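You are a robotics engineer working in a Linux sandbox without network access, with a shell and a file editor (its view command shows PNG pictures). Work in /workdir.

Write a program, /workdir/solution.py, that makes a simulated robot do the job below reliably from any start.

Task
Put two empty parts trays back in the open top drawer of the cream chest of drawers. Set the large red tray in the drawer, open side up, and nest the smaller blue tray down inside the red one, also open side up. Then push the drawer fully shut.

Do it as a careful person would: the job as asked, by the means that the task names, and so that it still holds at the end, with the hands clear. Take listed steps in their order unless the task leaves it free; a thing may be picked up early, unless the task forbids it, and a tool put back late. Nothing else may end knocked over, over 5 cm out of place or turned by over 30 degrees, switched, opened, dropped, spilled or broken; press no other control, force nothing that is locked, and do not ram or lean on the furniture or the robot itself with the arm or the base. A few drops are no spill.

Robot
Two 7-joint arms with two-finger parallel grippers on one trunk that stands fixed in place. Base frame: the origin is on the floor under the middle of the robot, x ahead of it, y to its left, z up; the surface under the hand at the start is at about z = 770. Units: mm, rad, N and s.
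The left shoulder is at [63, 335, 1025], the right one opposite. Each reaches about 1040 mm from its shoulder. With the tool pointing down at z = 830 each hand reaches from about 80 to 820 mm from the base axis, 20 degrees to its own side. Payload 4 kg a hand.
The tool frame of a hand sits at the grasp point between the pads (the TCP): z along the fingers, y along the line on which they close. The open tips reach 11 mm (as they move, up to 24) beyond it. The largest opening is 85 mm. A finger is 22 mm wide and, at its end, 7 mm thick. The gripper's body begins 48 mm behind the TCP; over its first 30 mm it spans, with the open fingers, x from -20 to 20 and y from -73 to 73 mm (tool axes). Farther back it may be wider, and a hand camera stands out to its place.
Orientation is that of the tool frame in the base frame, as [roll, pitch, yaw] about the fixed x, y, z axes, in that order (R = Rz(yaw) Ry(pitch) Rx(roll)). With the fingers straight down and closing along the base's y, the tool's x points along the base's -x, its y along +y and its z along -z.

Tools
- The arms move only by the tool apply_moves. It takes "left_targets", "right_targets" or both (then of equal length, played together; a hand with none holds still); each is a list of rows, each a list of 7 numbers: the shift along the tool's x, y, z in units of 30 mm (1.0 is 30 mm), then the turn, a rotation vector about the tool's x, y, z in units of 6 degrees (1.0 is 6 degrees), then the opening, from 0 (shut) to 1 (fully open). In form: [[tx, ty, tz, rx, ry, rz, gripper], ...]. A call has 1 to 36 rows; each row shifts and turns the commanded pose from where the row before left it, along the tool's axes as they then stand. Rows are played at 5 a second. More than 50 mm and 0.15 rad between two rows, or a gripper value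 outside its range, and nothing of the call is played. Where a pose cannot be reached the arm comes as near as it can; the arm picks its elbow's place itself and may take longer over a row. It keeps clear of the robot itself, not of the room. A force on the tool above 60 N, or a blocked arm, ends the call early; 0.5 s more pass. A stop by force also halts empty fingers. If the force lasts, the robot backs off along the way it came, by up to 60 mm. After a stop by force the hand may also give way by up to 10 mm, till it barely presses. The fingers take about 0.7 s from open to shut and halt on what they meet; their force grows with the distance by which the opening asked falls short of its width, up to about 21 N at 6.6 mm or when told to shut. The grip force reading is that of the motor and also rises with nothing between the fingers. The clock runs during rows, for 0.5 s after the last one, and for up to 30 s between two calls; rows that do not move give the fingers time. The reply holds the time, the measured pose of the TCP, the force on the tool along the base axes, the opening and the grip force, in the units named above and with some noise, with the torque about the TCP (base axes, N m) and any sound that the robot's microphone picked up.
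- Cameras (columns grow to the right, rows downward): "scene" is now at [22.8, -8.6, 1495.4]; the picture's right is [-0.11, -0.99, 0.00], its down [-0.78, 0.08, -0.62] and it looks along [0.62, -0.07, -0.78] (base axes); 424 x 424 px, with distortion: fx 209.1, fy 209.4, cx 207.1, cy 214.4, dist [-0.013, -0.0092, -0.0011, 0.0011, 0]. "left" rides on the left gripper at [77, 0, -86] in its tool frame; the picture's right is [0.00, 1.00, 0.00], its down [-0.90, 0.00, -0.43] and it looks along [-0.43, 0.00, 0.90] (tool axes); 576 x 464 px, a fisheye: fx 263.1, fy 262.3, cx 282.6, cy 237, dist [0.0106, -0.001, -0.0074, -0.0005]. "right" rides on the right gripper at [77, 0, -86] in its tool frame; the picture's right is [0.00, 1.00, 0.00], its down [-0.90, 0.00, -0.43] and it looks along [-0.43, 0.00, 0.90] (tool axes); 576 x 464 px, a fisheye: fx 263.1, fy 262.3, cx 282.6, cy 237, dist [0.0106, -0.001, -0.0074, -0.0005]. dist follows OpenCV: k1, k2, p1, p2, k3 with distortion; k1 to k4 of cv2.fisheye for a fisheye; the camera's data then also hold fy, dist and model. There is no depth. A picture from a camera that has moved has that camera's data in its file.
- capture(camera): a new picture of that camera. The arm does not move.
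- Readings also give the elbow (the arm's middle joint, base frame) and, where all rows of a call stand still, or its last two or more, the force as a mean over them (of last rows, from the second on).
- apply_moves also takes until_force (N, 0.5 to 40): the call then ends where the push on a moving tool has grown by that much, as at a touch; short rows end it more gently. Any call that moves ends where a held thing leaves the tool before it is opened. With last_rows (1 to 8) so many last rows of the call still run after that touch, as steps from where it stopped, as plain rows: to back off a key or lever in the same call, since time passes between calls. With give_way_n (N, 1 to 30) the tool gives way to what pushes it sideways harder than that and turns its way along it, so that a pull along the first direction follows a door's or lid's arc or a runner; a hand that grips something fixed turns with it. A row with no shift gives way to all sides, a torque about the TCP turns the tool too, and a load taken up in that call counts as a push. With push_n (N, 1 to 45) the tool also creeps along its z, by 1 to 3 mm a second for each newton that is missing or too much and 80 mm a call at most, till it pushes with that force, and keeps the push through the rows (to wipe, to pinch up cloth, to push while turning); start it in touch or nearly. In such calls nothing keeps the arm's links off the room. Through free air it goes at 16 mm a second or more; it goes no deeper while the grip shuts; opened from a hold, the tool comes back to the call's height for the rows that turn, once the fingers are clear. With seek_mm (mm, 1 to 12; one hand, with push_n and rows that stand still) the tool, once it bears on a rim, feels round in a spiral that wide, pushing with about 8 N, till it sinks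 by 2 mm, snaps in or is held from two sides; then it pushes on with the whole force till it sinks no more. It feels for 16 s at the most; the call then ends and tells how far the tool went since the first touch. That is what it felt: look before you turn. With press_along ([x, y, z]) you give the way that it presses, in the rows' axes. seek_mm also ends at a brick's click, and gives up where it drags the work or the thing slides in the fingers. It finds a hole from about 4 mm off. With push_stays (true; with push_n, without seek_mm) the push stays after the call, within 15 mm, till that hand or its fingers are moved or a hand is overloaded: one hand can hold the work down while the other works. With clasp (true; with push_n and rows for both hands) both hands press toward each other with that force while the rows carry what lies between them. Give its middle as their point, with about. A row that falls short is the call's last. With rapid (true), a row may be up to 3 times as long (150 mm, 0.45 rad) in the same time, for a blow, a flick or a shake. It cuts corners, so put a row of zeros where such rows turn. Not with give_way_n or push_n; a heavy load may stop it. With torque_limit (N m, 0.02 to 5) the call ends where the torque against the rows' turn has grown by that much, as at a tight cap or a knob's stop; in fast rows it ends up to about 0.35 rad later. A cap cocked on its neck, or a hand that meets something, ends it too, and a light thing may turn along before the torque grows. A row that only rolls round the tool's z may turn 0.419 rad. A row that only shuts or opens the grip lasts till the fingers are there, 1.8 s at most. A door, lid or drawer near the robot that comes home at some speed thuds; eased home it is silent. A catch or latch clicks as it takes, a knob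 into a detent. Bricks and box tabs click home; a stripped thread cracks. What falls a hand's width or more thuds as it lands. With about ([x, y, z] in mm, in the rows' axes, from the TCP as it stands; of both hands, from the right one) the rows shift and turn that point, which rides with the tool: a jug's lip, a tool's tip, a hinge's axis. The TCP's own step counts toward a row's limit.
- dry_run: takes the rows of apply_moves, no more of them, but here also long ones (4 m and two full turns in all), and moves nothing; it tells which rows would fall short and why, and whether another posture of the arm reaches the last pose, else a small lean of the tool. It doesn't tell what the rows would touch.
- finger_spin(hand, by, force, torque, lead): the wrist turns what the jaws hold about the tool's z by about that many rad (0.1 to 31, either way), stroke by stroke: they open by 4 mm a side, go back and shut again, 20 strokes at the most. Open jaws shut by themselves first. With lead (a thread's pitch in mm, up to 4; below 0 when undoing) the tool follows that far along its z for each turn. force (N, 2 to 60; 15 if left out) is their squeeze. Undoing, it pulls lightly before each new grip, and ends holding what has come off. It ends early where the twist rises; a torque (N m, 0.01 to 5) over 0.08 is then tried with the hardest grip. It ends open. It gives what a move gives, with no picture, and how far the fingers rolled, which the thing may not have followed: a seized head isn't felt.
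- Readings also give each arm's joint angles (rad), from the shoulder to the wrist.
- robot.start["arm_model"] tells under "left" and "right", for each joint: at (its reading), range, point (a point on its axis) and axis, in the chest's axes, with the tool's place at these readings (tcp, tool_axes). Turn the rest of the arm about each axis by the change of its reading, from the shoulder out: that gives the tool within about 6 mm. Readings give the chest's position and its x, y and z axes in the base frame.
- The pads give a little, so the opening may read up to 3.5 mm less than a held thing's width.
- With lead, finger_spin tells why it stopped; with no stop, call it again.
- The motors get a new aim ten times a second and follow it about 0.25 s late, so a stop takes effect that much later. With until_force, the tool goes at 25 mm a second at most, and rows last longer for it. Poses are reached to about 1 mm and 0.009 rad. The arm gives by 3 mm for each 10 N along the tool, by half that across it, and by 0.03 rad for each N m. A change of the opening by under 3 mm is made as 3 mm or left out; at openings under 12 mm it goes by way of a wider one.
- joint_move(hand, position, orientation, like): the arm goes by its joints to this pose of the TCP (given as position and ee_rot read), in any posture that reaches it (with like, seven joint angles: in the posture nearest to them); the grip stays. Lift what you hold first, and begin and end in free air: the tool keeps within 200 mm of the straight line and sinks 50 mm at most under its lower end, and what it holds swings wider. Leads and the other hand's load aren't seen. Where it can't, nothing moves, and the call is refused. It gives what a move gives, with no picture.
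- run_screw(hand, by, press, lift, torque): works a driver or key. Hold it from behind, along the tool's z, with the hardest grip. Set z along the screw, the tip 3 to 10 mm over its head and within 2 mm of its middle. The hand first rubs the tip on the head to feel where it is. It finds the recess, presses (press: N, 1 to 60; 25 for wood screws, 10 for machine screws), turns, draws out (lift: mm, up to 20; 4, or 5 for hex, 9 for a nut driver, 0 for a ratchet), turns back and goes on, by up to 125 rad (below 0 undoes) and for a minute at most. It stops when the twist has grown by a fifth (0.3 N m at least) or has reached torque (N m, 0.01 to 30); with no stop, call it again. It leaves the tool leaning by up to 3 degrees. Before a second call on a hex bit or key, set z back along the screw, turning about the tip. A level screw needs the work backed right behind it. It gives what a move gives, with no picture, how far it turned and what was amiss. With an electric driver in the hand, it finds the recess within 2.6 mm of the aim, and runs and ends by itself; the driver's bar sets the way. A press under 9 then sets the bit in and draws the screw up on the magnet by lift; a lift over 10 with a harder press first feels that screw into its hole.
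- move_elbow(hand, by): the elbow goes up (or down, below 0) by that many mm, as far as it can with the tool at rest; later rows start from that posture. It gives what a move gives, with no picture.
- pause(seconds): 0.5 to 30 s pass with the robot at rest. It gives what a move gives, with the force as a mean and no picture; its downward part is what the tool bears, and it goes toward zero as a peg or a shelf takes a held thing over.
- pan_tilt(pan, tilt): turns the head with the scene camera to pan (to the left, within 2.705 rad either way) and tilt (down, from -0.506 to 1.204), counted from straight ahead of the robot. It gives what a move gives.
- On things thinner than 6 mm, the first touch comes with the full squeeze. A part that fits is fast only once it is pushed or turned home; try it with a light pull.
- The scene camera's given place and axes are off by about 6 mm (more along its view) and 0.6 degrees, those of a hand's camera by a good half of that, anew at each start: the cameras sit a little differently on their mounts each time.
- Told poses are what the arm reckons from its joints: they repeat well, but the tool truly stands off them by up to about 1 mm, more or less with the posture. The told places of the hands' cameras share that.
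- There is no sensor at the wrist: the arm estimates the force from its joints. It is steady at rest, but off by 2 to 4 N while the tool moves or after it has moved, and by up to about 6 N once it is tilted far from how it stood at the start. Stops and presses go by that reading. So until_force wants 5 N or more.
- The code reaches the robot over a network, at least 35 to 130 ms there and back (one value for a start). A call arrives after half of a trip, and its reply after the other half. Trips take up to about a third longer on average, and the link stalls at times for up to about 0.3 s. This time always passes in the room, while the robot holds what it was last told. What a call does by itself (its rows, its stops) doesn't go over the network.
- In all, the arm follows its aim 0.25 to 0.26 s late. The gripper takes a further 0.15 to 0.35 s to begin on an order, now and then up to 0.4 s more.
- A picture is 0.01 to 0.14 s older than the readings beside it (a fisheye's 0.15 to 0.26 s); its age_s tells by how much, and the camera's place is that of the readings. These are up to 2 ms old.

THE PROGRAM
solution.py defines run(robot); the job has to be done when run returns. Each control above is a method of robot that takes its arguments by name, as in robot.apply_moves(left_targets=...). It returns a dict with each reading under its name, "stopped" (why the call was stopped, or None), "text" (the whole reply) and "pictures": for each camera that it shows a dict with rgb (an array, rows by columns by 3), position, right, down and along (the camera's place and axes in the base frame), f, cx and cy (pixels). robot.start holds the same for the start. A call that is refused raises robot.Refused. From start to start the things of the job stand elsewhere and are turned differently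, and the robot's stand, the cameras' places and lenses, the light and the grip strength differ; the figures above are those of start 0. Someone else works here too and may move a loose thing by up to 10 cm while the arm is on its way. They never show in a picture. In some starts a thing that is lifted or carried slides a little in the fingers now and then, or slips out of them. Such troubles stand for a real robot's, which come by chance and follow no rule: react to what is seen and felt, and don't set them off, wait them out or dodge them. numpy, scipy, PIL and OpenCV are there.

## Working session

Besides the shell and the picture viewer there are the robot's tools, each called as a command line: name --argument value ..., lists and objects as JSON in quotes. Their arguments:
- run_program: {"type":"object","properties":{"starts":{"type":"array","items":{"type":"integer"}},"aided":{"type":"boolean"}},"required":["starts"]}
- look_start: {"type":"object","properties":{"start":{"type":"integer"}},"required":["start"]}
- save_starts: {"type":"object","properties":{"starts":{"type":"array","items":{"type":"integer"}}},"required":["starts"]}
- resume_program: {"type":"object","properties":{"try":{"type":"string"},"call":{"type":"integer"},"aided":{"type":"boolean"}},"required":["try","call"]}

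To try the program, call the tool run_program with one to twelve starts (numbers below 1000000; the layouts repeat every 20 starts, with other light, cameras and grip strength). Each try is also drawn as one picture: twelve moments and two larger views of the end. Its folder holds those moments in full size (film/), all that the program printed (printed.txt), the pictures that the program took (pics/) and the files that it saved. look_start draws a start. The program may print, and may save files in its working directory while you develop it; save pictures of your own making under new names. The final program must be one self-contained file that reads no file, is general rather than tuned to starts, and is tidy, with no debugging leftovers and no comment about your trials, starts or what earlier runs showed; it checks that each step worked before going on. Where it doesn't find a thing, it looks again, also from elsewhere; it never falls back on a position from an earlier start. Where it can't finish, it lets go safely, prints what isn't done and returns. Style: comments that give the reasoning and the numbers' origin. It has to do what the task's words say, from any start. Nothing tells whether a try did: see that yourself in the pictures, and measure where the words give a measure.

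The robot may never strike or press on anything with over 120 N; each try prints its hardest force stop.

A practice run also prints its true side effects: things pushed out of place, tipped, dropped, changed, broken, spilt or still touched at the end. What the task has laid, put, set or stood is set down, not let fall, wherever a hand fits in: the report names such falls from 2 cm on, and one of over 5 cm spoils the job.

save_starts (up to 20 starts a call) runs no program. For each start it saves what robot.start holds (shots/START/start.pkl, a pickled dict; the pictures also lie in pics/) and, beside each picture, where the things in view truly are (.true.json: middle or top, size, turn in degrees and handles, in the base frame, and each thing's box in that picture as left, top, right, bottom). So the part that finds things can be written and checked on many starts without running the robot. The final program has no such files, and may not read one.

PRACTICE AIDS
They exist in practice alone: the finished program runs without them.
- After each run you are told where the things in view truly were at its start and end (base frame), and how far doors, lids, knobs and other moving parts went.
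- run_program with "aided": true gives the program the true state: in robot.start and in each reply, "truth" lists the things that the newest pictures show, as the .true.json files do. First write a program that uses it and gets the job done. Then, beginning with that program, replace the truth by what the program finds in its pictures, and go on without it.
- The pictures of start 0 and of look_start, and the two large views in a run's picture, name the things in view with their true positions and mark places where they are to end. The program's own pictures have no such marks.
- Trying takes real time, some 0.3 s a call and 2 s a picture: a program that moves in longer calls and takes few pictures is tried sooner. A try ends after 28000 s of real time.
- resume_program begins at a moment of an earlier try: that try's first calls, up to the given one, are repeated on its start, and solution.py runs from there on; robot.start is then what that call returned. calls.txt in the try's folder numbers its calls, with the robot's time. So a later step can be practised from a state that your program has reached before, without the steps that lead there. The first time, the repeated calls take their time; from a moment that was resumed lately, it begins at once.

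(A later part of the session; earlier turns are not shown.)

```bash
cd /workdir && cat dev/p5_job.py
```

```text
# ---------------------------------------------------------------------------- the job

RELEASE_OPENING = 16  # frees the wall, yet the outer finger stays within the red tray
TRAVEL_HEIGHT = 105   # of an empty hand's TCP over the chest: the tips clear all trays
LOOKOUT_HEIGHT = 165  # from here a hand's camera has the whole drawer in view
FEELING_HEIGHT = 105  # of a tray over its place when the knuckles get to the drawer's rim
# Distances from the shoulder for a raised hand: any nearer the upper arm stands upright and
# its joints spin, any farther the wrist cannot point the fingers down.
EASY_REACH = (420, 520)


class Setback(Exception):
    """A step did not work out; the job goes on from a fresh look."""


class Job:
    def __init__(self, robot):
        self.body = Body(robot)
        self.chest = None
        self.trays = {}      # where each tray was last seen
        self.stowed = []     # trays that were set down at their place, and seen there
        self.carrier = None  # the arm that has a tray in its fingers
        self.shut = False

    # ---- looking

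    def top_height(self):
        return self.chest.pose[2, 3] if self.chest else CHEST_HEIGHT

    def planner(self, colour):
        return Planner(self.body.arms, self.chest, self.trays, colour)

    def raised(self, tool, extra=0):
        """The tool's pose, lifted to the travel height if it is below that."""
        return shifted(tool, (0, 0, max(self.top_height() + TRAVEL_HEIGHT + extra - tool[2, 3], 0)))

    def free_path(self, arm, goal):
        return [*swing(arm, self.raised(self.body.tool(arm)), self.raised(goal)), goal]

    def lookout(self, arm, direction, distance, roll=0):
        """A pose high over the chest with the fingers down, this way and far from the shoulder."""
        x, y = arm.shoulder[:2] + distance * unit(np.array(direction))
        return rolled(arm, shifted(FINGERS_DOWN, (x, y, self.top_height() + LOOKOUT_HEIGHT)), roll)

    def park(self, arms):
        """Take hands out to their own sides, clear of the head's view and of each other.

        Parking also undoes any twist that the arm's joints have gathered along the way.
        """
        for arm in arms:
            tool, goal = self.body.tool(arm), self.lookout(arm, (1.7, np.sign(arm.shoulder[1])), EASY_REACH[0])
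            if alike(tool, goal, leeway=2):
                continue
            # A move by the joints may sink by 50 mm; the tips still have to clear the trays.
            self.body.move(arm, [self.raised(tool, 25)], RELEASE_OPENING, LOADED)
            try:
                self.body.straighten(arm, goal)
            except self.body.robot.Refused:
                self.body.move(arm, self.free_path(arm, goal), RELEASE_OPENING, BRISK)

    def travel(self, arm, goal, opening):
        """Take an empty hand to a pose in free air, with the other one out of the way."""
        body, above = self.body, self.raised(goal)
        self.park([other for other in body.arms if other is not arm])
        if above[2, 3] - goal[2, 3] < 20:
            body.move(arm, self.free_path(arm, goal), opening, BRISK)
        else:  # below the rims of the trays and of the drawer, the hand feels its way
            if not body.arrived(arm, goal):
                body.move(arm, self.free_path(arm, above), opening, BRISK)
                body.move(arm, [above], opening, GENTLE)
            body.move(arm, [goal], opening, CAREFUL, until_force=TOUCH)
        if not body.arrived(arm, goal):
            raise Setback(f"the {arm.hand} hand did not get to its pose")

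    def look_down(self, point, rolls=(-1.5, 1.5)):
        """Views of a point from a hand high over it, with these rolls of the wrist.

        In two views that are half a turn apart, the camera's offset on the hand cancels.
        """
        arm = min(self.body.arms, key=lambda arm: abs(norm((point - arm.shoulder)[:2]) - EASY_REACH[0]))
        away = (point - arm.shoulder)[:2]
        views = []
        for roll in sorted(rolls, key=lambda roll: abs(roll - arm.posture(self.body.tool(arm))[1])):
            self.travel(arm, self.lookout(arm, away, np.clip(norm(away), *EASY_REACH), roll), RELEASE_OPENING)
            views.append(self.body.look(arm.hand))
        return views

    def look_into_drawer(self):
        return self.look_down(carry(self.chest.pose, [(self.chest.out / 2, 0, 0)])[0])

    def glance(self, arm):
        """Views from the head and from this hand, as they stand."""
        return [self.body.look("scene"), self.body.look(arm.hand)]

    def find_chest(self):
        """Find the chest from the head and measure it from close by."""
        self.park(self.body.arms)
        for side in (0, -450, 450):
            self.body.face(np.array([500, side, CHEST_HEIGHT]))
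            view = self.body.look("scene")
            fit = search_chest(view)
            if fit.support > 0.55:
                self.chest = Chest(fit.pose, fit.out)
                views = [view, *map(self.body.look, HANDS), *self.look_into_drawer()]
                fit = fit_chest(views, self.chest)
                if fit.support > 0.55:
                    self.chest = Chest(fit.pose, fit.out)
                    self.body.mounts.update(fit.mounts)
                    return
                self.park(self.body.arms)
        raise GiveUp("the chest's open drawer was not found")

    def sight(self, colour, views):
        """Update a tray's pose from these views. False if they do not show it."""
        fit = find_tray(views, colour, self.chest, self.planner(colour).solids, self.trays.get(colour))
        if fit:
            flat = self.chest.flatten(fit.pose)
            self.trays[colour] = fit.pose if flat is None else flat
        return fit is not None

    def survey(self, wanted):
        """Look for all trays that are still out, and further afield for the wanted one."""
        self.park(self.body.arms)
        views = [self.body.look("scene")]
        seen = [colour for colour in TRAY_SIZE if colour not in self.stowed and self.sight(colour, views)]
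        if wanted in seen and not self.planner(wanted).in_drawer(self.trays[wanted]):
            return
        views += self.look_into_drawer()
        # Each tray may hide a part of the other, so knowing one helps to find the other.
        if wanted in [colour for colour in ("blue", "red", "blue") if self.sight(colour, views)]:
            return
        for side in (-450, 450, 0):
            point = carry(self.chest.pose, [(-200, side, 0)])[0]
            self.park(self.body.arms)
            self.body.face(point)
            if self.sight(wanted, [self.body.look("scene"), *self.look_down(point, (2.5,))]):
                return
        raise GiveUp(f"the {wanted} tray was not found")

    def in_place(self, colour):
        """Whether the tray, as last seen, lies flat in the drawer or in the red tray."""
        if colour == "red":
            base = self.chest.pose @ pose_at((0, 0, DRAWER_FLOOR))
            half = (self.chest.out, DRAWER_HALF_OUTSIDE)
        else:
            base, half = self.trays["red"], np.divide(TRAY_SIZE["red"][:2], 2)
        corners = carry(inv(base) @ self.trays[colour], tray_points(colour))
        # A corner that rests on a rim would be some 45 mm too high.
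        return (abs(corners) < (*half, 20)).all()

    # ---- moving a tray

    def hover(self, colour):
        """Bring a hand over the tray, until a look from there shows it where it was expected.

        Gives the Move that begins there, or None if no hand can take the tray.
        """
        move, seen_close = None, False
        for _ in range(6):
            expected = self.trays[colour]
            move = move or self.planner(colour).next_move(expected)
            if move:
                self.travel(move.arm, approach(expected @ move.grip.pose, expected)[1], move.opening)
                views = self.glance(move.arm)
            elif seen_close:
                return None
            else:
                views = self.look_down(expected[:3, 3])
            seen_close = self.sight(colour, views)
            if not seen_close:
                raise Setback(f"the {colour} tray is no longer in sight")
            if move:
                planned, needed = expected @ move.grip.pose, self.trays[colour] @ move.grip.pose
                if alike(planned, needed, leeway=2):
                    return move
                if not alike(planned, needed, leeway=4):
                    move = None
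        raise Setback(f"the {colour} tray does not lie still")

    def nudge(self, colour):
        """Push a tray that lies too near the drawer's walls, so that a hand gets room beside it."""
        body, planner = self.body, self.planner(colour)
        push = planner.in_drawer(self.trays[colour]) and planner.push(self.trays[colour])
        if not push:
            raise GiveUp(f"no hand can take the {colour} tray where it lies")
        arm, start, end = push
        self.travel(arm, start, 0)
        body.move(arm, [end], 0, CAREFUL, until_force=TOUCH)
        clear = shifted(body.tool(arm), 8 * unit(start[:3, 3] - end[:3, 3]))
        body.move(arm, [clear, shifted(clear, (0, 0, 55))], 0, GENTLE)

    def pinch(self, colour, move):
        """Close the fingers on the tray's wall."""
        body, arm, tray = self.body, move.arm, self.trays[colour]
        tool, up = tray @ move.grip.pose, tray[:3, 2]
        near, hover = approach(tool, tray)
        if not body.move(arm, [hover, near], move.opening, CAREFUL, until_force=TOUCH):
            body.move(arm, [hover], move.opening, LOADED)
            raise Setback("the fingers met something above the tray's floor")
        # The cameras give the height to a few mm; touching the floor gives a full, even grip.
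        body.move(arm, [shifted(tool, -22 * up)], move.opening, FEELING, until_force=TOUCH)
        body.move(arm, [shifted(body.tool(arm), (TIP_OVER_FLOOR + 1) * up)], move.opening, CAREFUL)
        body.set_fingers(arm, 0)
        self.sight(colour, self.glance(arm))
        # Empty fingers read 0, and on the walls of two nested trays twice a wall.
        if not (abs(body.opening(arm) - TRAY_WALL) < 2.5
                and body.arrived(arm, self.trays[colour] @ move.grip.pose)):
            body.set_fingers(arm, move.opening)
            body.move(arm, [near, hover], move.opening, GENTLE)
            raise Setback("the fingers did not close on the wall as planned")
        self.carrier = arm

    def bear(self, path, speed, **options):
        """Move with the tray in hand. False if a touch ended the move."""
        free = self.body.move(self.carrier, path, 0, speed, **options)
        if self.body.opening(self.carrier) < 1.5:
            self.carrier = None
            raise Setback("the tray slipped out of the fingers")
        return free

    def aim(self, colour, move):
        """The tool's pose for setting the tray down. The red tray may have been shifted meanwhile."""
        if colour == "red" or not move.final:
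            return move.target @ move.grip.pose
        self.trays[colour] = self.body.tool(move.arm) @ inv(move.grip.pose)
        red = self.trays["red"]
        if self.sight("red", self.glance(move.arm)) and not self.in_place("red"):
            self.trays["red"] = red  # too little of it shows beside the blue tray
        planner = self.planner(colour)
        for place in planner.places(move.grip.wall):
            tool = place @ move.grip.pose
            if (place[:3, 0] @ move.target[:3, 0] > 0 and can_follow(move.arm, tool[None])
                    and clearance(column(tool), hand_points(12), planner.solids).min() > 2):
                return tool
        raise Setback("the red tray has been shifted too far for this grip")

    def deliver(self, colour, move):
        """Carry the tray to the move's target and lower it till it bears."""
        body, arm, hold = self.body, move.arm, move.grip.pose
        way = self.planner(colour).way(arm, hold, body.tool(arm) @ inv(hold), move.target)
        if way is None or not self.bear(way, LOADED) or not body.arrived(arm, way[-1]):
            raise Setback("the arm cannot carry the tray there")
        entry = shifted(move.target @ hold, (0, 0, FEELING_HEIGHT))
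        if entry[2, 3] < way[-1][2, 3] and not self.bear([entry], LOADED):
            raise Setback("the tray met something on its way into the drawer")
        tool = self.aim(colour, move)
        above = shifted(tool, (0, 0, body.tool(arm)[2, 3] - tool[2, 3]))
        touched = not self.bear([above, shifted(tool, (0, 0, -25))], CAREFUL, until_force=TOUCH)
        # A tray that has sunk in the fingers bears early, but by less than its wall's height.
        *aside, early = body.tool(arm)[:3, 3] - tool[:3, 3]
        if not (touched and norm(aside) < 8 and early < TRAY_SIZE[colour][2] - 2):
            raise Setback("the tray did not come to rest where it should")
        self.trays[colour] = tool @ inv(hold)

    def put(self, colour, move):
        """Set the held tray down; if its way is barred, by another Move. Gives the one that worked."""
        for _ in range(2):
            try:
                self.deliver(colour, move)
                return move
            except Setback as setback:
                if not self.carrier:
                    raise
                print(f"Planning anew: {setback}.")
                tray = self.body.tool(move.arm) @ inv(move.grip.pose)
                move = self.planner(colour).next_move(tray, [(0, move.arm, move.grip, 0)])
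                if move is None:
                    raise
        self.deliver(colour, move)
        return move

    def let_go(self):
        arm, self.carrier = self.carrier, None
        self.body.set_fingers(arm, RELEASE_OPENING)
        self.body.move(arm, [shifted(self.body.tool(arm), (0, 0, 55))], RELEASE_OPENING, GENTLE)

    def put_down_here(self):
        """The last resort with a tray in hand: lower it onto whatever is below."""
        if self.carrier:
            floor = shifted(self.body.tool(self.carrier), (0, 0, DRAWER_FLOOR - 2 * CARRY_HEIGHT))
            self.body.move(self.carrier, [floor], 0, CAREFUL, until_force=TOUCH)
            self.let_go()

    def inspect(self, colours, views):
        """Only what these views show at its place counts as stowed."""
        self.stowed = []
        for colour in colours:
            if not (self.sight(colour, views) and self.in_place(colour)):
                return False
            self.stowed.append(colour)
        return True

    def confirm(self, arm, colours):
        """Check the trays in the drawer from where the hand is, and if in doubt from above."""
        if not (self.inspect(colours, self.glance(arm)) or self.inspect(colours, self.look_into_drawer())):
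            raise Setback(f"the {colours[len(self.stowed)]} tray does not lie at its place")

    def move_tray(self, colour):
        """Take a tray to its place, or to a spot on the chest from which it can go there."""
        body = self.body
        self.survey(colour)
        move = self.hover(colour)
        if move is None:
            self.nudge(colour)
            return
        self.pinch(colour, move)
        move = self.put(colour, move)
        self.let_go()
        if move.final:
            body.move(move.arm, [self.raised(body.tool(move.arm), -60)], RELEASE_OPENING, LOADED)
            self.confirm(move.arm, self.stowed + [colour])

    def next_tray(self):
        """The colour of the tray to move next; None if both are stowed."""
        if "blue" in self.stowed:
            return None
        planner = self.planner("blue")
        if self.stowed and planner.endings():
            return "blue"
        # The red tray is still out, or was shifted to where the blue one cannot go into it.
        self.stowed = []
        return "blue" if "blue" in self.trays and planner.in_drawer(self.trays["blue"]) else "red"

    # ---- shutting the drawer

    def pusher(self, out, aside):
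        """The tool's pose with the shut fingertips on the front of a drawer that is this far out.

        The tips bear between the handle and the front's upper edge. Near the robot the hand
        stands steep; toward the chest it leans back, to stay clear of the top.
        """
        lean = np.interp(out, (60, 300), (30, 15)) * DEG
        tips = pose_at((out + DRAWER_FACE, aside, DRAWER_FRONT_TOP - 35), (0, 0, np.pi))
        return (self.chest.pose @ tips @ FINGERS_DOWN @ pose_at(turn=(0, lean, 0))
                @ pose_at((-11, 0, -FINGER_TIP)))

    def shut_drawer(self):
        body = self.body
        outs = np.linspace(self.chest.out + 25, 20, 10)

        def cost(choice):
            tools = np.array([self.pusher(out, choice[1]) for out in (*outs, -20)])
            return strain(choice[0], tools).max() + abs(choice[1]) / 200

        def pushed_to():
            return carry(inv(self.chest.pose) @ body.tool(arm), [(11, 0, FINGER_TIP)])[0, 0] - DRAWER_FACE

        arm, aside = min(product(body.arms, (0, -120, 120)), key=cost)
        first = self.pusher(outs[0], aside)
        self.park(body.arms)
        self.travel(arm, self.raised(first), 0)
        self.confirm(arm, ["red", "blue"])
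        if not body.arrived(arm, self.raised(first)):
            self.travel(arm, self.raised(first), 0)
        body.move(arm, [shifted(first, (0, 0, 60))], 0, LOADED)
        if not body.move(arm, [first], 0, CAREFUL, until_force=TOUCH):
            raise Setback("the hand met something before the drawer")
        # The runners may take up to 40 N, so a stop at less is not yet the end of the way.
        for force in (20, 40):
            ahead = [self.pusher(out, aside) for out in outs if out < pushed_to()]
            if not ahead or body.move(arm, ahead, 0, CAREFUL, until_force=force):
                break
        stops = []
        for force in (15, 40, 40, 40):
            blocked = not body.move(arm, [self.pusher(-25, aside)], 0, (1.5, 0.02), until_force=force)
            stops.append(pushed_to())
            # Home: it stopped flush with the chest, and a harder push got it no further.
            if blocked and len(stops) > 1 and stops[-2] - stops[-1] < 2 and stops[-1] < 12:
                self.shut = True
                break
        body.move(arm, [self.pusher(pushed_to() + 70, aside)], 0, LOADED)
        if not self.shut:
            raise GiveUp(f"the drawer stops {stops[-1]:.0f} mm before it is shut")

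    # ---- the whole

    def work(self):
        self.find_chest()
        for _ in range(14):  # two to four moves of trays and the drawer, the rest for setbacks
            try:
                colour = self.next_tray()
                if colour:
                    self.move_tray(colour)
                else:
                    self.shut_drawer()
                    return
            except Setback as setback:
                print(f"Trying again: {setback}.")
                self.put_down_here()
        raise GiveUp("too many setbacks")


def run(robot):
    job = Job(robot)
    try:
        job.work()
        print("Done: the trays are nested in the drawer, and the drawer is shut.")
    except (GiveUp, Setback, robot.Refused) as reason:
        undone = [f"the {colour} tray is not put away" for colour in ("red", "blue") if colour not in job.stowed]
        print(f"Not done ({reason}): " + ", ".join(undone + ["the drawer is not shut."]))
        job.put_down_here()
    job.park(job.body.arms)
```

```bash
cd /workdir && cat dev/p2_vision.py
```

```text
# ---------------------------------------------------------------------------- vision

def colour_channels(rgb):
    """Maps from 0 to about 1 in which each sought thing stands out from its surroundings."""
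    image = cv2.GaussianBlur(rgb.astype(np.float32), (0, 0), 0.6)
    # The robot, the chest's top and the floor are grey: dull pixels give the colour cast.
    some = image[::4, ::4].reshape(-1, 3)
    dull = some[(some.min(1) > 0.7 * some.max(1)) & (some.max(1) > 30) & (some.max(1) < 240)]
    if len(dull):
        image = image / np.median(dull / dull[:, 1:2], axis=0)
    r, g, b = image.transpose(2, 0, 1)

    def tray(excess, level):
        # The ratio is 0.22 or more on a tray, and about 0.08 on its mirror image in the
        # glossy top. The 110 keeps the grain of dark places from counting as colour.
        return np.clip((excess / (level + 110) - 0.08) / 0.14, 0, 1)

    return {"red": tray(np.minimum(r - 1.6 * g + 0.6 * b, r - b), r),  # nought on grey and wood
            "blue": tray(np.minimum.reduce([b - r, 3 * (g - r), 3 * (b - g)]), b),  # not violet
            "green": tray(g - np.maximum(r, b), g),
            "wood": np.clip(np.minimum(r - b, 2 * (g - b)) / (r + 40) / 0.3, 0, 1),
            "pale": np.log(b + 20),
            "dark": -np.log(r + 20)}


class View:
    """One picture, with its camera and the boxes of the robot that stand in its way."""

    def __init__(self, camera, picture, screens, mount):
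        self.camera, self.picture, self.screens = camera, picture, screens
        self.mount = mount  # how the camera sits on its mount: a small shift and turn
        self.eye = np.array(picture["position"], float)
        self.axes = np.array([picture["right"], picture["down"], picture["along"]], float)
        self.channels = colour_channels(np.asarray(picture["rgb"]))

    def project(self, points, mount_change=0):
        """The pixels at which points show."""
        mount = self.mount + mount_change
        local = (points - self.eye) @ self.axes.T - mount[:3]
        x, y, z = (local - np.cross(mount[3:], local)).T
        p = self.picture
        k = p["dist"]
        if p["model"] == "fisheye":
            radius = np.hypot(x, y) + 1e-9
            angle = np.arctan2(radius, z)
            a2 = np.minimum(angle, 1.3)**2
            scale = angle * (1 + a2 * (k[0] + a2 * (k[1] + a2 * (k[2] + a2 * k[3])))) / radius
            u, v = x * scale, y * scale
        else:
            x, y = x / np.maximum(z, 1), y / np.maximum(z, 1)
            r2 = np.minimum(x * x + y * y, 3)  # the lens formulas hold within the picture only
            scale = 1 + r2 * (k[0] + r2 * (k[1] + r2 * k[4]))
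            u = x * scale + 2 * k[2] * x * y + k[3] * (r2 + 2 * x * x)
            v = y * scale + 2 * k[3] * x * y + k[2] * (r2 + 2 * y * y)
        return np.stack([p["f"] * u + p["cx"], p["fy"] * v + p["cy"]], -1)

    def sees(self, points, screens=()):
        """Which points lie in the picture, hidden neither by the robot nor by the screens."""
        pixels = self.project(points)
        size = self.channels["red"].shape[::-1]
        seen = ((pixels > 3) & (pixels < np.subtract(size, 4))).all(-1)
        seen &= unit(points - self.eye) @ self.axes[2] > np.cos(61 * DEG)  # a fisheye's rim
        for box in [*self.screens, *screens]:
            seen[seen] = ~box.hides(self.eye, points[seen])
        return seen

    def read(self, channel, pixels):
        return map_coordinates(self.channels[channel], [pixels[..., 1], pixels[..., 0]],
                               order=1, mode="nearest")

    def values(self, channel, points, screens=()):
        """A channel's values where points show in the picture; NaN for points out of sight."""
        flat = points.reshape(-1, 3)
        values = np.where(self.sees(flat, screens), self.read(channel, self.project(flat)), np.nan)
        return values.reshape(points.shape[:-1])


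# Points on an outline, each with the outline's direction and a direction into the thing,
# the channel in which the thing stands out, and whether it slides with the drawer.
Edge = namedtuple("Edge", "points along inward channel slides")

# support: the share of the visible outline that lies on an edge in the pictures.
# spread: the uncertainty that is left in x, y, z, the three turns and the drawer's way.
Fit = namedtuple("Fit", "pose out mounts support spread")

# How far a camera's shift, turn and blur (in pixels) may differ from what is assumed.
HEAD_CAMERA_PLAY = (5, 5, 5, 0.6 * DEG, 0.6 * DEG, 0.6 * DEG, 0.7)
HAND_CAMERA_PLAY = (2.5, 2.5, 2.5, 0.3 * DEG, 0.3 * DEG, 0.3 * DEG, 0.7)


def silhouette(low, high, eye, corner=0.0, spacing=8):
    """Outline of an upright box with rounded corners as an eye sees it, in the box's frame."""
    low, high = np.array(low, float), np.array(high, float)
    middle, half = (low + high) / 2, (high - low) / 2 - (corner, corner, 0)
    points, normals = [], []
    for quarter in range(4):
        normal, along, bevel = (np.array([np.cos(a), np.sin(a), 0])
                                for a in (quarter + np.array([0, 1, 0.5])) * np.pi / 2)
        depth, reach = abs(normal) @ half, abs(along) @ half
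        steps = np.linspace(-reach, reach, 2 * int(reach / spacing) + 3)[1:-1]
        points += [*(normal * (depth + corner) + along * steps[:, None])]
        normals += [normal] * len(steps)
        if corner:
            points.append(normal * depth + along * reach + bevel * corner)
            normals.append(bevel)
    points, normals = np.array(points) + middle, np.array(normals)
    # Seen from above, a wall that faces the eye ends at its foot, any other at its rim.
    faces_eye = ((eye - points) * normals).sum(1) > 0
    points[:, 2] = np.where(faces_eye == (eye[2] > middle[2]), low[2], high[2])
    return points, np.cross((0, 0, 1), normals), unit(middle - points)


def find_edges(view, edge, pose, mount_change, screens, reach):
    """Search the picture across the outline, reach mm to each side, for the thing's border.

    Gives the outline's points that have a border near them, the pixels of that border, the
    search directions, their uncertainty in pixels, and how many points were in sight.
    """
    points = carry(pose, edge.points)
    # The sight test is made just outside the outline, so that a thing doesn't hide itself.
    outside = carry(pose, edge.points - 3 * np.sign(edge.inward))
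    seen = view.sees(outside, screens)
    points = points[seen]
    pixels = view.project(points, mount_change)
    along, inward = (view.project(points + way[seen] @ pose[:3, :3].T, mount_change) - pixels
                     for way in (edge.along, edge.inward))
    outward = unit(along[:, ::-1] * (1, -1))
    outward *= -np.sign((outward * inward).sum(1, keepdims=True))
    per_mm = view.picture["f"] / norm(points - view.eye, axis=1)
    share = np.linspace(-1, 1, 41)
    offsets = np.clip(reach * per_mm, 3, 60)[:, None] * share
    line = pixels[:, None] + offsets[..., None] * outward[:, None]
    step = 1.2 * outward[:, None]
    drop = view.read(edge.channel, line - step) - view.read(edge.channel, line + step)
    best = (drop * (1 - 0.4 * share**2)).argmax(1)  # of two like edges, take the nearer
    rows = np.arange(len(best))
    near_best = abs(offsets - offsets[rows, best, None]) < 2
    weight = np.maximum(drop - 0.6 * drop[rows, best, None], 0) * near_best + 1e-9
    bleed = 0.6 if edge.channel in TRAY_SIZE else 0.0  # pixels by which strong colours blur out
    border = pixels + ((weight * offsets).sum(1) / weight.sum(1) - bleed)[:, None] * outward
    found = drop[rows, best] > 0.2
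    noise = np.hypot(0.6, per_mm)  # of the picture, and 1 mm of the model's rounded edges
    return edge.points[seen][found], border[found], outward[found], noise[found], seen.sum()


def fit_outline(views, model, pose, freedom, out=0.0, reaches=(30, 20, 12, 7, 5)):
    """Move a model until its outline lies on the edges in all views.

    model(eye, pose, out) gives the outline's Edges and the boxes that may hide them.
    freedom says how far x, y, z, the three turns and the drawer's way may be off. Each
    camera's seat on its mount is fitted along, within its stated tolerance, and so is its
    blur, which makes a thing look larger or smaller by a part of a pixel.
    """
    cameras = sorted({view.camera for view in views})
    slots = {camera: 7 + 7 * i + np.arange(7) for i, camera in enumerate(cameras)}
    prior = np.concatenate([freedom] + [HEAD_CAMERA_PLAY if camera == "scene" else HAND_CAMERA_PLAY
                                        for camera in cameras])
    change = np.zeros(len(prior))

    def misses(change, match):
        view, slides, points, border, outward, noise = match
        points = carry(pose @ pose_at(change[:3], change[3:6]), points + (slides * change[6], 0, 0))
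        *mount, blur = change[slots[view.camera]]
        return (((view.project(points, mount) - border) * outward).sum(1) + blur) / noise

    for reach in reaches:
        now = pose @ pose_at(change[:3], change[3:6])
        matches, in_sight = [], 0
        for view in views:
            edges, screens = model(carry(inv(now), [view.eye])[0], now, out + change[6])
            for edge in edges:
                mount = change[slots[view.camera][:6]]
                points, *rest, count = find_edges(view, edge, now, mount, screens, reach)
                in_sight += count
                if len(points):
                    matches.append((view, edge.slides, points - (edge.slides * change[6], 0, 0), *rest))
        for _ in range(3):  # Gauss-Newton steps, in units of the prior
            normal, slope = np.eye(len(prior)), change / prior
            for match in matches:
                miss = misses(change, match)
                jacobian = np.zeros((len(miss), len(prior)))
                for i in [*range(7), *slots[match[0].camera]]:
                    jacobian[:, i] = (misses(change + 1e-3 * np.diag(prior)[i], match) - miss) / 1e-3
                # Far misses are other things' edges. Neighbouring points share their errors,
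                # so each counts for only a fifth of a measurement.
                weighted = jacobian.T * 0.2 / (1 + (miss / max(1, reach / 6))**2)
                normal += weighted @ jacobian
                slope += weighted @ miss
            change -= np.linalg.solve(normal, slope) * prior
    on_edge = sum((abs(misses(change, match)) < 2).sum() for match in matches)
    return Fit(pose @ pose_at(change[:3], change[3:6]), out + change[6],
               {view.camera: view.mount + change[slots[view.camera][:6]] for view in views},
               on_edge / max(in_sight, 20), np.sqrt(np.diag(inv(normal))) * prior)


def chest_model(eye, pose, out):
    """The front edge of the dark top, the drawer's wooden sides and its cream front."""
    chest = Chest(pose, out)
    top = silhouette((-800, -CHEST_HALF_WIDTH, -1), (0, CHEST_HALF_WIDTH, 0), eye, spacing=16)
    wood = silhouette((0, -DRAWER_HALF_OUTSIDE, DRAWER_UNDERSIDE),
                      (max(out - 25, 0), DRAWER_HALF_OUTSIDE, DRAWER_SIDE_TOP), eye)
    edges = [Edge(*(part[top[0][:, 0] > -1] for part in top), "dark", 0),
             Edge(*(part[abs(wood[0][:, 1]) > DRAWER_HALF_OUTSIDE - 1] for part in wood), "wood", 1),
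             Edge(*silhouette(*chest.front(), eye, spacing=10), "pale", 1)]
    return edges, chest.solids()


def fit_chest(views, chest, reaches=(30, 20, 12, 7, 5)):
    freedom = (40, 40, 10, 1e-4, 1e-4, 5 * DEG, 40)  # it stands level
    return fit_outline(views, chest_model, chest.pose, freedom, chest.out, reaches)


def search_chest(view):
    """Find the chest in a picture of the head camera, knowing nothing of where it stands."""
    def contrast(channel, poses, inside, outside):
        step = view.values(channel, carry(poses, inside)) - view.values(channel, carry(poses, outside))
        return np.nansum(np.clip(step, -0.8, 0.8), axis=-1)

    # The top's front edge is the long line with dark behind it and cream or wood before it.
    along = np.arange(-1000, 1001, 50)
    lines = np.array([pose_at((-away * np.cos(yaw), -away * np.sin(yaw), CHEST_HEIGHT), (0, 0, yaw))
                      for yaw, away in grid(np.arange(110, 251, 2) * DEG, np.arange(150, 900, 15))])
    score = contrast("dark", lines, grid([-16], along, [0]), grid([16], along, [0]))
    fits = []
    for _ in range(3):
        line = lines[score.argmax()]
        score[norm(lines[:, :3, 3] - line[:3, 3], axis=1) < 70] = -np.inf
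        # Along that line, the drawer is where wood ends on both sides: at the foot of a
        # side that faces the camera, else at its rim.
        eye = carry(inv(line), [view.eye])[0]
        places, sides = np.arange(-900, 901, 10), 0
        for side in (-1, 1):
            walls = np.array([grid(np.arange(30, 200, 20), [y],
                                   [DRAWER_UNDERSIDE if side * (eye[1] - y) > 0 else DRAWER_SIDE_TOP])
                              for y in places + side * DRAWER_HALF_OUTSIDE])
            for gap in (15, 35):
                sides += contrast("wood", line, walls - (0, side * gap, 0), walls + (0, side * gap, 0))
        pose = line @ pose_at((0, places[sides.argmax()], 0))
        # It stands out (by 420 mm at the most) as far as the wood goes on.
        outs = np.arange(100, 431, 5)
        fronts = np.array([grid([out], np.linspace(-200, 200, 17), [DRAWER_FRONT_TOP]) for out in outs])
        ends = sum(contrast("wood", pose, fronts - (back, 0, 0), fronts - (10, 0, 0)) for back in (35, 50))
        fits.append(fit_chest([view], Chest(pose, outs[ends.argmax()])))
    return max(fits, key=lambda fit: fit.support)


# How far a tray may be off in x, y, z and the three turns: lying flat on a known surface,
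# and lying anyhow.
FLAT = (60, 60, 3, 1e-4, 1e-4, 20 * DEG, 1)
LOOSE = (60, 60, 50, 25 * DEG, 25 * DEG, 25 * DEG, 1)
WELL_SEEN = 0.8  # support from which a fit is believed


def fit_tray(views, colour, pose, freedom, screens, reaches=(30, 20, 12, 7, 5)):
    half = np.multiply(TRAY_SIZE[colour], (0.5, 0.5, 1))

    def model(eye, *_):
        return [Edge(*silhouette(half * (-1, -1, 0), half, eye, TRAY_CORNER), colour, 0)], screens

    return fit_outline(views, model, pose, freedom, reaches=reaches)


def search_tray(views, colour, chest, screens):
    """Rough poses at which a tray may lie on the chest or in the drawer, likeliest first."""
    length, width, height = TRAY_SIZE[colour]
    cell, found = 10, []
    around = np.arange(-190, 191, cell)
    for level, xs, ys in [(0, np.arange(-700, 150, cell), np.arange(-800, 801, cell)),
                          (DRAWER_FLOOR, np.arange(-200, chest.out, cell), np.arange(-220, 221, cell))]:
        # A cell is under the tray only if its foot and its top show the colour in every view.
        shown = np.fmin.reduce([view.values(colour, carry(chest.pose, grid(xs, ys, [level + z])), screens)
                                for view in views for z in (5, height - 5)])
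        evidence = np.nan_to_num(2 * shown - 1).reshape(len(xs), len(ys))
        best = (0.15, None)  # the least share of a tray that has to show
        for yaw in np.arange(0, 180, 5) * DEG:
            local = carry(pose_at(turn=(0, 0, -yaw)), grid(around, around, [0]))
            shape = (abs(local) < (length / 2, width / 2, 1)).all(1).reshape(len(around), -1)
            cover = cv2.filter2D(evidence, -1, shape / shape.sum(), borderType=cv2.BORDER_CONSTANT)
            i, j = np.unravel_index(cover.argmax(), cover.shape)
            if cover[i, j] > best[0]:
                best = (cover[i, j], chest.pose @ pose_at((xs[i], ys[j], level), (0, 0, yaw)))
        if best[1] is not None:
            found.append(best)
    return [pose for _, pose in sorted(found, key=lambda item: -item[0])]


def find_tray(views, colour, chest, screens, last=None):
    """The Fit of a tray that is not held, or None. last is where it was seen before."""
    def merit(fit):
        return fit.support if max(fit.spread[:2]) < 25 else 0

    def flat_fit(pose):
        flat = chest.flatten(pose)
        return flat is not None and fit_tray(views, colour, flat, FLAT, screens)

    def attempts():
        """Fits from the likeliest guess to the least likely; a tray mostly lies flat."""
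        if last is not None:
            yield flat_fit(last)
        rough = search_tray(views, colour, chest, screens)
        yield from map(flat_fit, rough)
        leans = [(0, 0, 0), (0.4, 0, 0), (-0.4, 0, 0), (0, 0.4, 0), (0, -0.4, 0)]
        guesses = [pose @ pose_at((0, 0, 25), lean) for pose, lean in product(rough, leans)]
        for pose in guesses if last is None else [last, *guesses]:
            fit = fit_tray(views, colour, pose, LOOSE, screens, (50, 40, 30, 20, 12, 7, 5))
            yield flat_fit(fit.pose)
            yield fit

    fits = []
    for fit in filter(None, attempts()):
        if merit(fit) > WELL_SEEN:
            return fit
        fits.append(fit)
    best = max(fits, key=merit, default=None)
    return best if best and merit(best) > 0.7 else None
```

```bash
cd /workdir && cat dev/p4_body.py dev/hook.py dev/cfg.py dev/drop.py dev/build.py dev/show.sh dev/ed.py dev/util.py
```

```text
# ---------------------------------------------------------------------------- motion

# Speeds as mm and rad for a row; the rows' limits are 50 mm and 0.15 rad.
BRISK, LOADED, GENTLE = (40, 0.13), (24, 0.1), (12, 0.05)
CAREFUL, FEELING = (5, 0.03), (2.5, 0.02)
TOUCH = 7  # N; the force reading wanders by up to 4 N while the arm moves


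def paced(poses, speed):
    """Poses for the rows along a path, starting and ending gently."""
    lengths = [max(norm(b[:3, 3] - a[:3, 3]) / speed[0], norm(turn_of(inv(a) @ b)) / speed[1], 1e-6)
               for a, b in zip(poses, poses[1:])]
    marks = np.concatenate([[0], np.cumsum(lengths)])
    count = int(np.ceil(marks[-1])) + 2
    steps = np.minimum(np.minimum(np.arange(count), np.arange(count)[::-1]) + 1, 3)
    places = np.interp(np.cumsum([0, *steps]) / steps.sum() * marks[-1], marks, np.arange(len(poses)))
    legs = np.minimum(places.astype(int), len(poses) - 2)
    return [between(poses[leg], poses[leg + 1], place - leg) for leg, place in zip(legs, places)]


def rolled(arm, tool, roll):
    """The tool turned about its fingers' axis so that the wrist has this roll."""
    return tool @ pose_at(turn=(0, 0, roll - arm.posture(tool)[1]))


def swing(arm, a, b):
    """A path for the empty hand, in an arc about the shoulder and clear of the wrist's stop."""
    def turned(tool, angle):
        return pose_at(arm.shoulder, (0, 0, angle)) @ shifted(tool, -arm.shoulder)

    ends = np.array([a, b])
    rolls, bearings = arm.posture(ends)[1], arm.bearing(ends)
    path = through(*(turned(rolled(arm, end, 0), -bearing) for end, bearing in zip(ends, bearings)), count=12)
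    return [rolled(arm, turned(tool, bearing), roll)
            for tool, bearing, roll in zip(path, np.linspace(*bearings, 13), np.linspace(*rolls, 13))]


class Body:
    """The robot with its latest readings."""

    def __init__(self, robot):
        self.robot, self.readings = robot, robot.start
        self.arms = [Arm(robot.start, hand) for hand in HANDS]
        self.mounts = {camera: np.zeros(6) for camera in ("scene", *HANDS)}

    def tool(self, arm):
        return tool_pose(self.readings, arm.hand)

    def opening(self, arm):
        return self.readings[arm.hand + "_opening"]

    def look(self, camera):
        picture = self.robot.capture(camera=camera)["pictures"][camera]
        screens = [box for arm in self.arms for box in arm.outline(self.readings)]
        return View(camera, picture, screens, self.mounts[camera])

    def face(self, point):
        """Turn the head toward a point."""
        x, y, z = point - self.robot.start["pictures"]["scene"]["position"]
        tilt = np.clip(np.arctan2(-z, np.hypot(x, y)), 0, 1.2)
        self.readings = self.robot.pan_tilt(pan=float(np.arctan2(y, x)), tilt=float(tilt))

    def move(self, arm, path, opening, speed, **options):
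        """Take the arm along a path of tool poses. False if something stopped it."""
        poses = paced([self.tool(arm), *path], speed)
        steps = [inv(a) @ b for a, b in zip(poses, poses[1:])]
        rows = np.array([[*step[:3, 3] / 30, *turn_of(step) / (6 * DEG), opening / FULL_OPENING]
                         for step in steps]).tolist()
        for first in range(0, len(rows), 36):
            self.readings = self.robot.apply_moves(**{arm.hand + "_targets": rows[first:first + 36]}, **options)
            if self.readings["stopped"]:
                return False
        return True

    def straighten(self, arm, tool):
        """Go to a pose by the joints, ending with the elbow up and the arm's rolls in mid-range."""
        like = [arm.sense * arm.bearing(tool), 0.3, 0, 1.1, 0, 1.7, 0]
        self.readings = self.robot.joint_move(
            hand=arm.hand, position=tool[:3, 3].tolist(), like=[float(angle) for angle in like],
            orientation=Rotation.from_matrix(tool[:3, :3]).as_euler("xyz").tolist())

    def arrived(self, arm, pose):
        """Rows are relative steps, so a long move may end some 10 mm off; the next one mends that."""
        return alike(self.tool(arm), pose, leeway=3)

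    def set_fingers(self, arm, opening):
        rows = [[0, 0, 0, 0, 0, 0, opening / FULL_OPENING]] * 4
        self.readings = self.robot.apply_moves(**{arm.hand + "_targets": rows})
# development hook
import pickle as _pk, time as _tm
np.set_printoptions(precision=1,suppress=True,linewidth=200)
_T={}; _LOG=[]; _N={'red':'reject tray','blue':'strap tray','green':'passed sample tray'}
_out=open('dbg.txt','w')
def _p(*a): print(*a,file=_out,flush=True)
class _Spy:
    def __init__(s,r): s.r=r; s.start=r.start; s.Refused=r.Refused; s.n=0; s.last=r.start; s.note(r.start)
    def note(s,x):
        for t in x.get('truth',[]): _T[t['name']]=t
    def __getattr__(s,n):
        def f(**k):
            x=getattr(s.r,n)(**k); s.n+=1; s.note(x)
            if n=='capture':
                _LOG.append(dict(n=s.n,camera=k['camera'],picture=x['pictures'][k['camera']],readings={a:b for a,b in s.last.items() if a!='pictures'},truth=dict(_T)))
            elif 'time_s' in x:
                s.last=x
                for h in HANDS:
                    if h+'_targets' in k or k.get('hand')==h:
                        _p('  #%d t%.0f'%(s.n,x['time_s']),h[0],len(k.get(h+'_targets',[])),k.get('until_force',''),np.array(x[h+'_position']),'F',np.array(x[h+'_wrist_force']),'op',x[h+'_opening'],'q',np.round(x[h+'_joint angles'],2).tolist(),(x['stopped'] or '')[:110],x.get('heard',''))
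            return x
        return f
def _err(pose,col):
    t=_T.get(_N[col]); c=carry(pose,[(0,0,TRAY_SIZE[col][2]/2)])[0]
    s='at %s yaw %.0f tilt %.1f'%(c,yaw_of(pose)/DEG,tilt_of(pose)/DEG)
    if t: s+=' ERR %s yaw %.1f truetilt %s'%(c-t['centre'],(yaw_of(pose)/DEG-t['yaw']+90)%180-90,t['tilt'])
    return s
def _wrap(owner,name,after):
    g=globals() if owner is None else None
    f=g[name] if g else getattr(owner,name)
    def w(*a,**k):
        r=f(*a,**k); after(r,*a); return r
    if g: g[name]=w
    else: setattr(owner,name,w)
_wrap(None,'find_tray',lambda r,v,col,*a:_p('find',col,[x.camera for x in v],None if r is None else '%s sup %.2f'%(_err(r.pose,col),r.support)))
def _ch(r,v,*a):
    s=''
    d=_T.get('insole chest second column first drawer'); i=_T.get('insole chest second column first drawer inside')
    if d and i:
        if 'chest' not in _T:
            c=np.array(i['top']); h=np.array(d['handles'][0]); _T['chest']=pose_at(c,(0,0,np.arctan2(h[1]-c[1],h[0]-c[0])))@pose_at((264-d['now'],0,228))
        e=inv(_T['chest'])@r.pose; s='ERR %s yaw %.1f out %.1f'%(e[:3,3],yaw_of(e)/DEG,r.out-d['now'])
    _p('chest',[x.camera for x in v],r.pose[:3,3],'yaw %.1f out %.1f sup %.2f'%(yaw_of(r.pose)/DEG,r.out,r.support),s)
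_wrap(None,'fit_chest',_ch)
def _mv(m,P,*a):
    if m is None: return _p('PLAN none')
    l=inv(P.chest.pose)@m.target; g=m.grip.pose
    _p('PLAN',P.colour,'%s w%d lean%d s%d op%d %s (%d,%d,%d)'%(m.arm.hand,m.grip.wall,round(np.arcsin(g[2,0])/DEG),g[1-m.grip.wall%2,3],m.opening,'final' if m.final else 'spot',l[0,3],l[1,3],yaw_of(l)/DEG))
_wrap(Planner,'next_move',_mv)
_si=Setback.__init__
Setback.__init__=lambda s,m:(_si(s,m),_p('SETBACK',m))[0]
_run=run
def run(robot):
    s=_Spy(robot)
    try: _run(s)
    finally: _pk.dump(dict(start={k:v for k,v in robot.start.items()},log=_LOG),open('log.pkl','wb'))
DROPSEED=0; DROPX=(95,135); DROPCOL=('red','blue')
# development only: lets a tray fall on purpose, to practise the recovery
_D={}
_deliver=Job.deliver
def _dl(self,colour,move):
    b=self.body
    if 'rng' not in _D: _D['rng']=np.random.default_rng(int(np.asarray(b.robot.start['pictures']['scene']['rgb']).sum())+DROPSEED)
    if colour in _D or not move.final or colour not in DROPCOL: return _deliver(self,colour,move)
    _D[colour]=1; rng=_D['rng']; arm=move.arm; hold=move.grip.pose
    P=self.planner(colour); way=through(*P.way(arm,hold,b.tool(arm)@inv(hold),move.target),count=4)
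    x=rng.uniform(*DROPX); xs=P.corners(way@inv(hold))[0].mean(1); i=int(np.argmin(abs(xs-x)))
    b.move(arm,way[:i+1],0,LOADED); b.set_fingers(arm,12); b.set_fingers(arm,0)
    _p('DROP',colour,xs[i]); self.carrier=None
    raise Setback('forced drop')
Job.deliver=_dl
import glob,sys
parts=sorted(glob.glob('/workdir/dev/p[0-9]_*.py'))
s='\n\n'.join(open(p).read() for p in parts)
open('/workdir/dev/sol.py','w').write(s)
for extra in sys.argv[1:]: s+='\n\n'+open('/workdir/dev/'+extra).read()
open('/workdir/solution.py','w').write(s)
#!/bin/bash
# show.sh run start [grep pattern]
d=/workdir/runs/$(printf %03d $1)_start$2; echo "== $d"
sed "s/ q \[[^]]*\]//; s/stopped in row/STOP/; s/ ([a-z]* hand): the force on the tool changed.*asked.*commanded[a-z ]*//; s/  */ /g; s/\[ /[/g; s/'scene', //; s/\([0-9][0-9][0-9]\)\.[0-9]\?/\1/g; s/'//g" $d/dbg.txt | grep -E "${3:-.}" | grep -v green | cut -c1-${4:-170}

def sub(p,*pairs):
    p='/workdir/dev/'+p; s=open(p).read()
    for a,b in zip(pairs[::2],pairs[1::2]):
        assert s.count(a)==1,(p,a,s.count(a)); s=s.replace(a,b)
    open(p,'w').write(s)
def cut(p,a,b,new):
    p='/workdir/dev/'+p; s=open(p).read(); i=s.index(a); j=s.index(b,i) if b else len(s); open(p,'w').write(s[:i]+new+s[j:])
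import sys,time; sys.path.insert(0,'/workdir/dev')
from sol import *
import sol, pickle
from cam import load
np.set_printoptions(precision=1,suppress=True,linewidth=200)
NAMES={'red':'reject tray','blue':'strap tray','green':'passed sample tray'}
def true_chest(T):
    d=T['insole chest second column first drawer']; c=np.array(T['insole chest second column first drawer inside']['top']); h=np.array(d['handles'][0])
    return Chest(pose_at(c,(0,0,np.arctan2(h[1]-c[1],h[0]-c[0])))@pose_at((264-d['now'],0,228)),d['now'])
def true_tray(T,col):
    t=T.get(NAMES[col])
    return None if t is None else pose_at(np.array(t['centre'])-(0,0,t['size'][2]/2),(0,0,t['yaw']*DEG))
def err(a,b):
    d=inv(b)@a; y=(yaw_of(d)/DEG+90)%180-90
    return np.array([*d[:3,3],y,tilt_of(d)/DEG])
def start_views(s):
    sc=[b for h in HANDS for b in Arm(s,h).outline(s)]
    return {c:View(c,p,sc,np.zeros(6)) for c,p in s['pictures'].items()}
def draw(view,items,sc=2):
    im=cv2.resize(view.picture['rgb'][...,::-1],None,fx=sc,fy=sc,interpolation=cv2.INTER_CUBIC)
    for model,pose,out in items:
        E,S=model(carry(inv(pose),[view.eye])[0],pose,out)
        for e in E:
            P=carry(pose,e.points); seen=view.sees(carry(pose,e.points-3*np.sign(e.inward)),S)
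            for p,v in zip(view.project(P),seen):
                if abs(p).max()<2000: cv2.circle(im,tuple(((p+.5)*sc-.5).round().astype(int).tolist()),1,(0,255,0) if v else (255,0,255),-1)
    return im
def mont(ims,cols,out='/workdir/m0.png'):
    h=max(i.shape[0] for i in ims);w=max(i.shape[1] for i in ims)
    M=np.zeros((h*((len(ims)+cols-1)//cols),w*cols,3),np.uint8)
    for k,i in enumerate(ims): M[h*(k//cols):h*(k//cols)+i.shape[0],w*(k%cols):w*(k%cols)+i.shape[1]]=i
    cv2.imwrite(out,M)
import glob
def loadrun(n,s='*'):
    d=glob.glob('/workdir/runs/%03d_start%s'%(n,s))[0]; L=pickle.load(open(d+'/log.pkl','rb')); arms=[Arm(L['start'],h) for h in HANDS]; out={}
    for l in L['log']:
        v=View(l['camera'],l['picture'],[b for a in arms for b in a.outline(l['readings'])],np.zeros(6)); v.truth=l['truth']; v.readings=l['readings']; out[l['n']]=v
    return out
def traymodel(col,screens=()):
    half=np.multiply(TRAY_SIZE[col],(.5,.5,1))
    return lambda eye,*_:([Edge(*silhouette(half*(-1,-1,0),half,eye,TRAY_CORNER),col,0)],list(screens))
```

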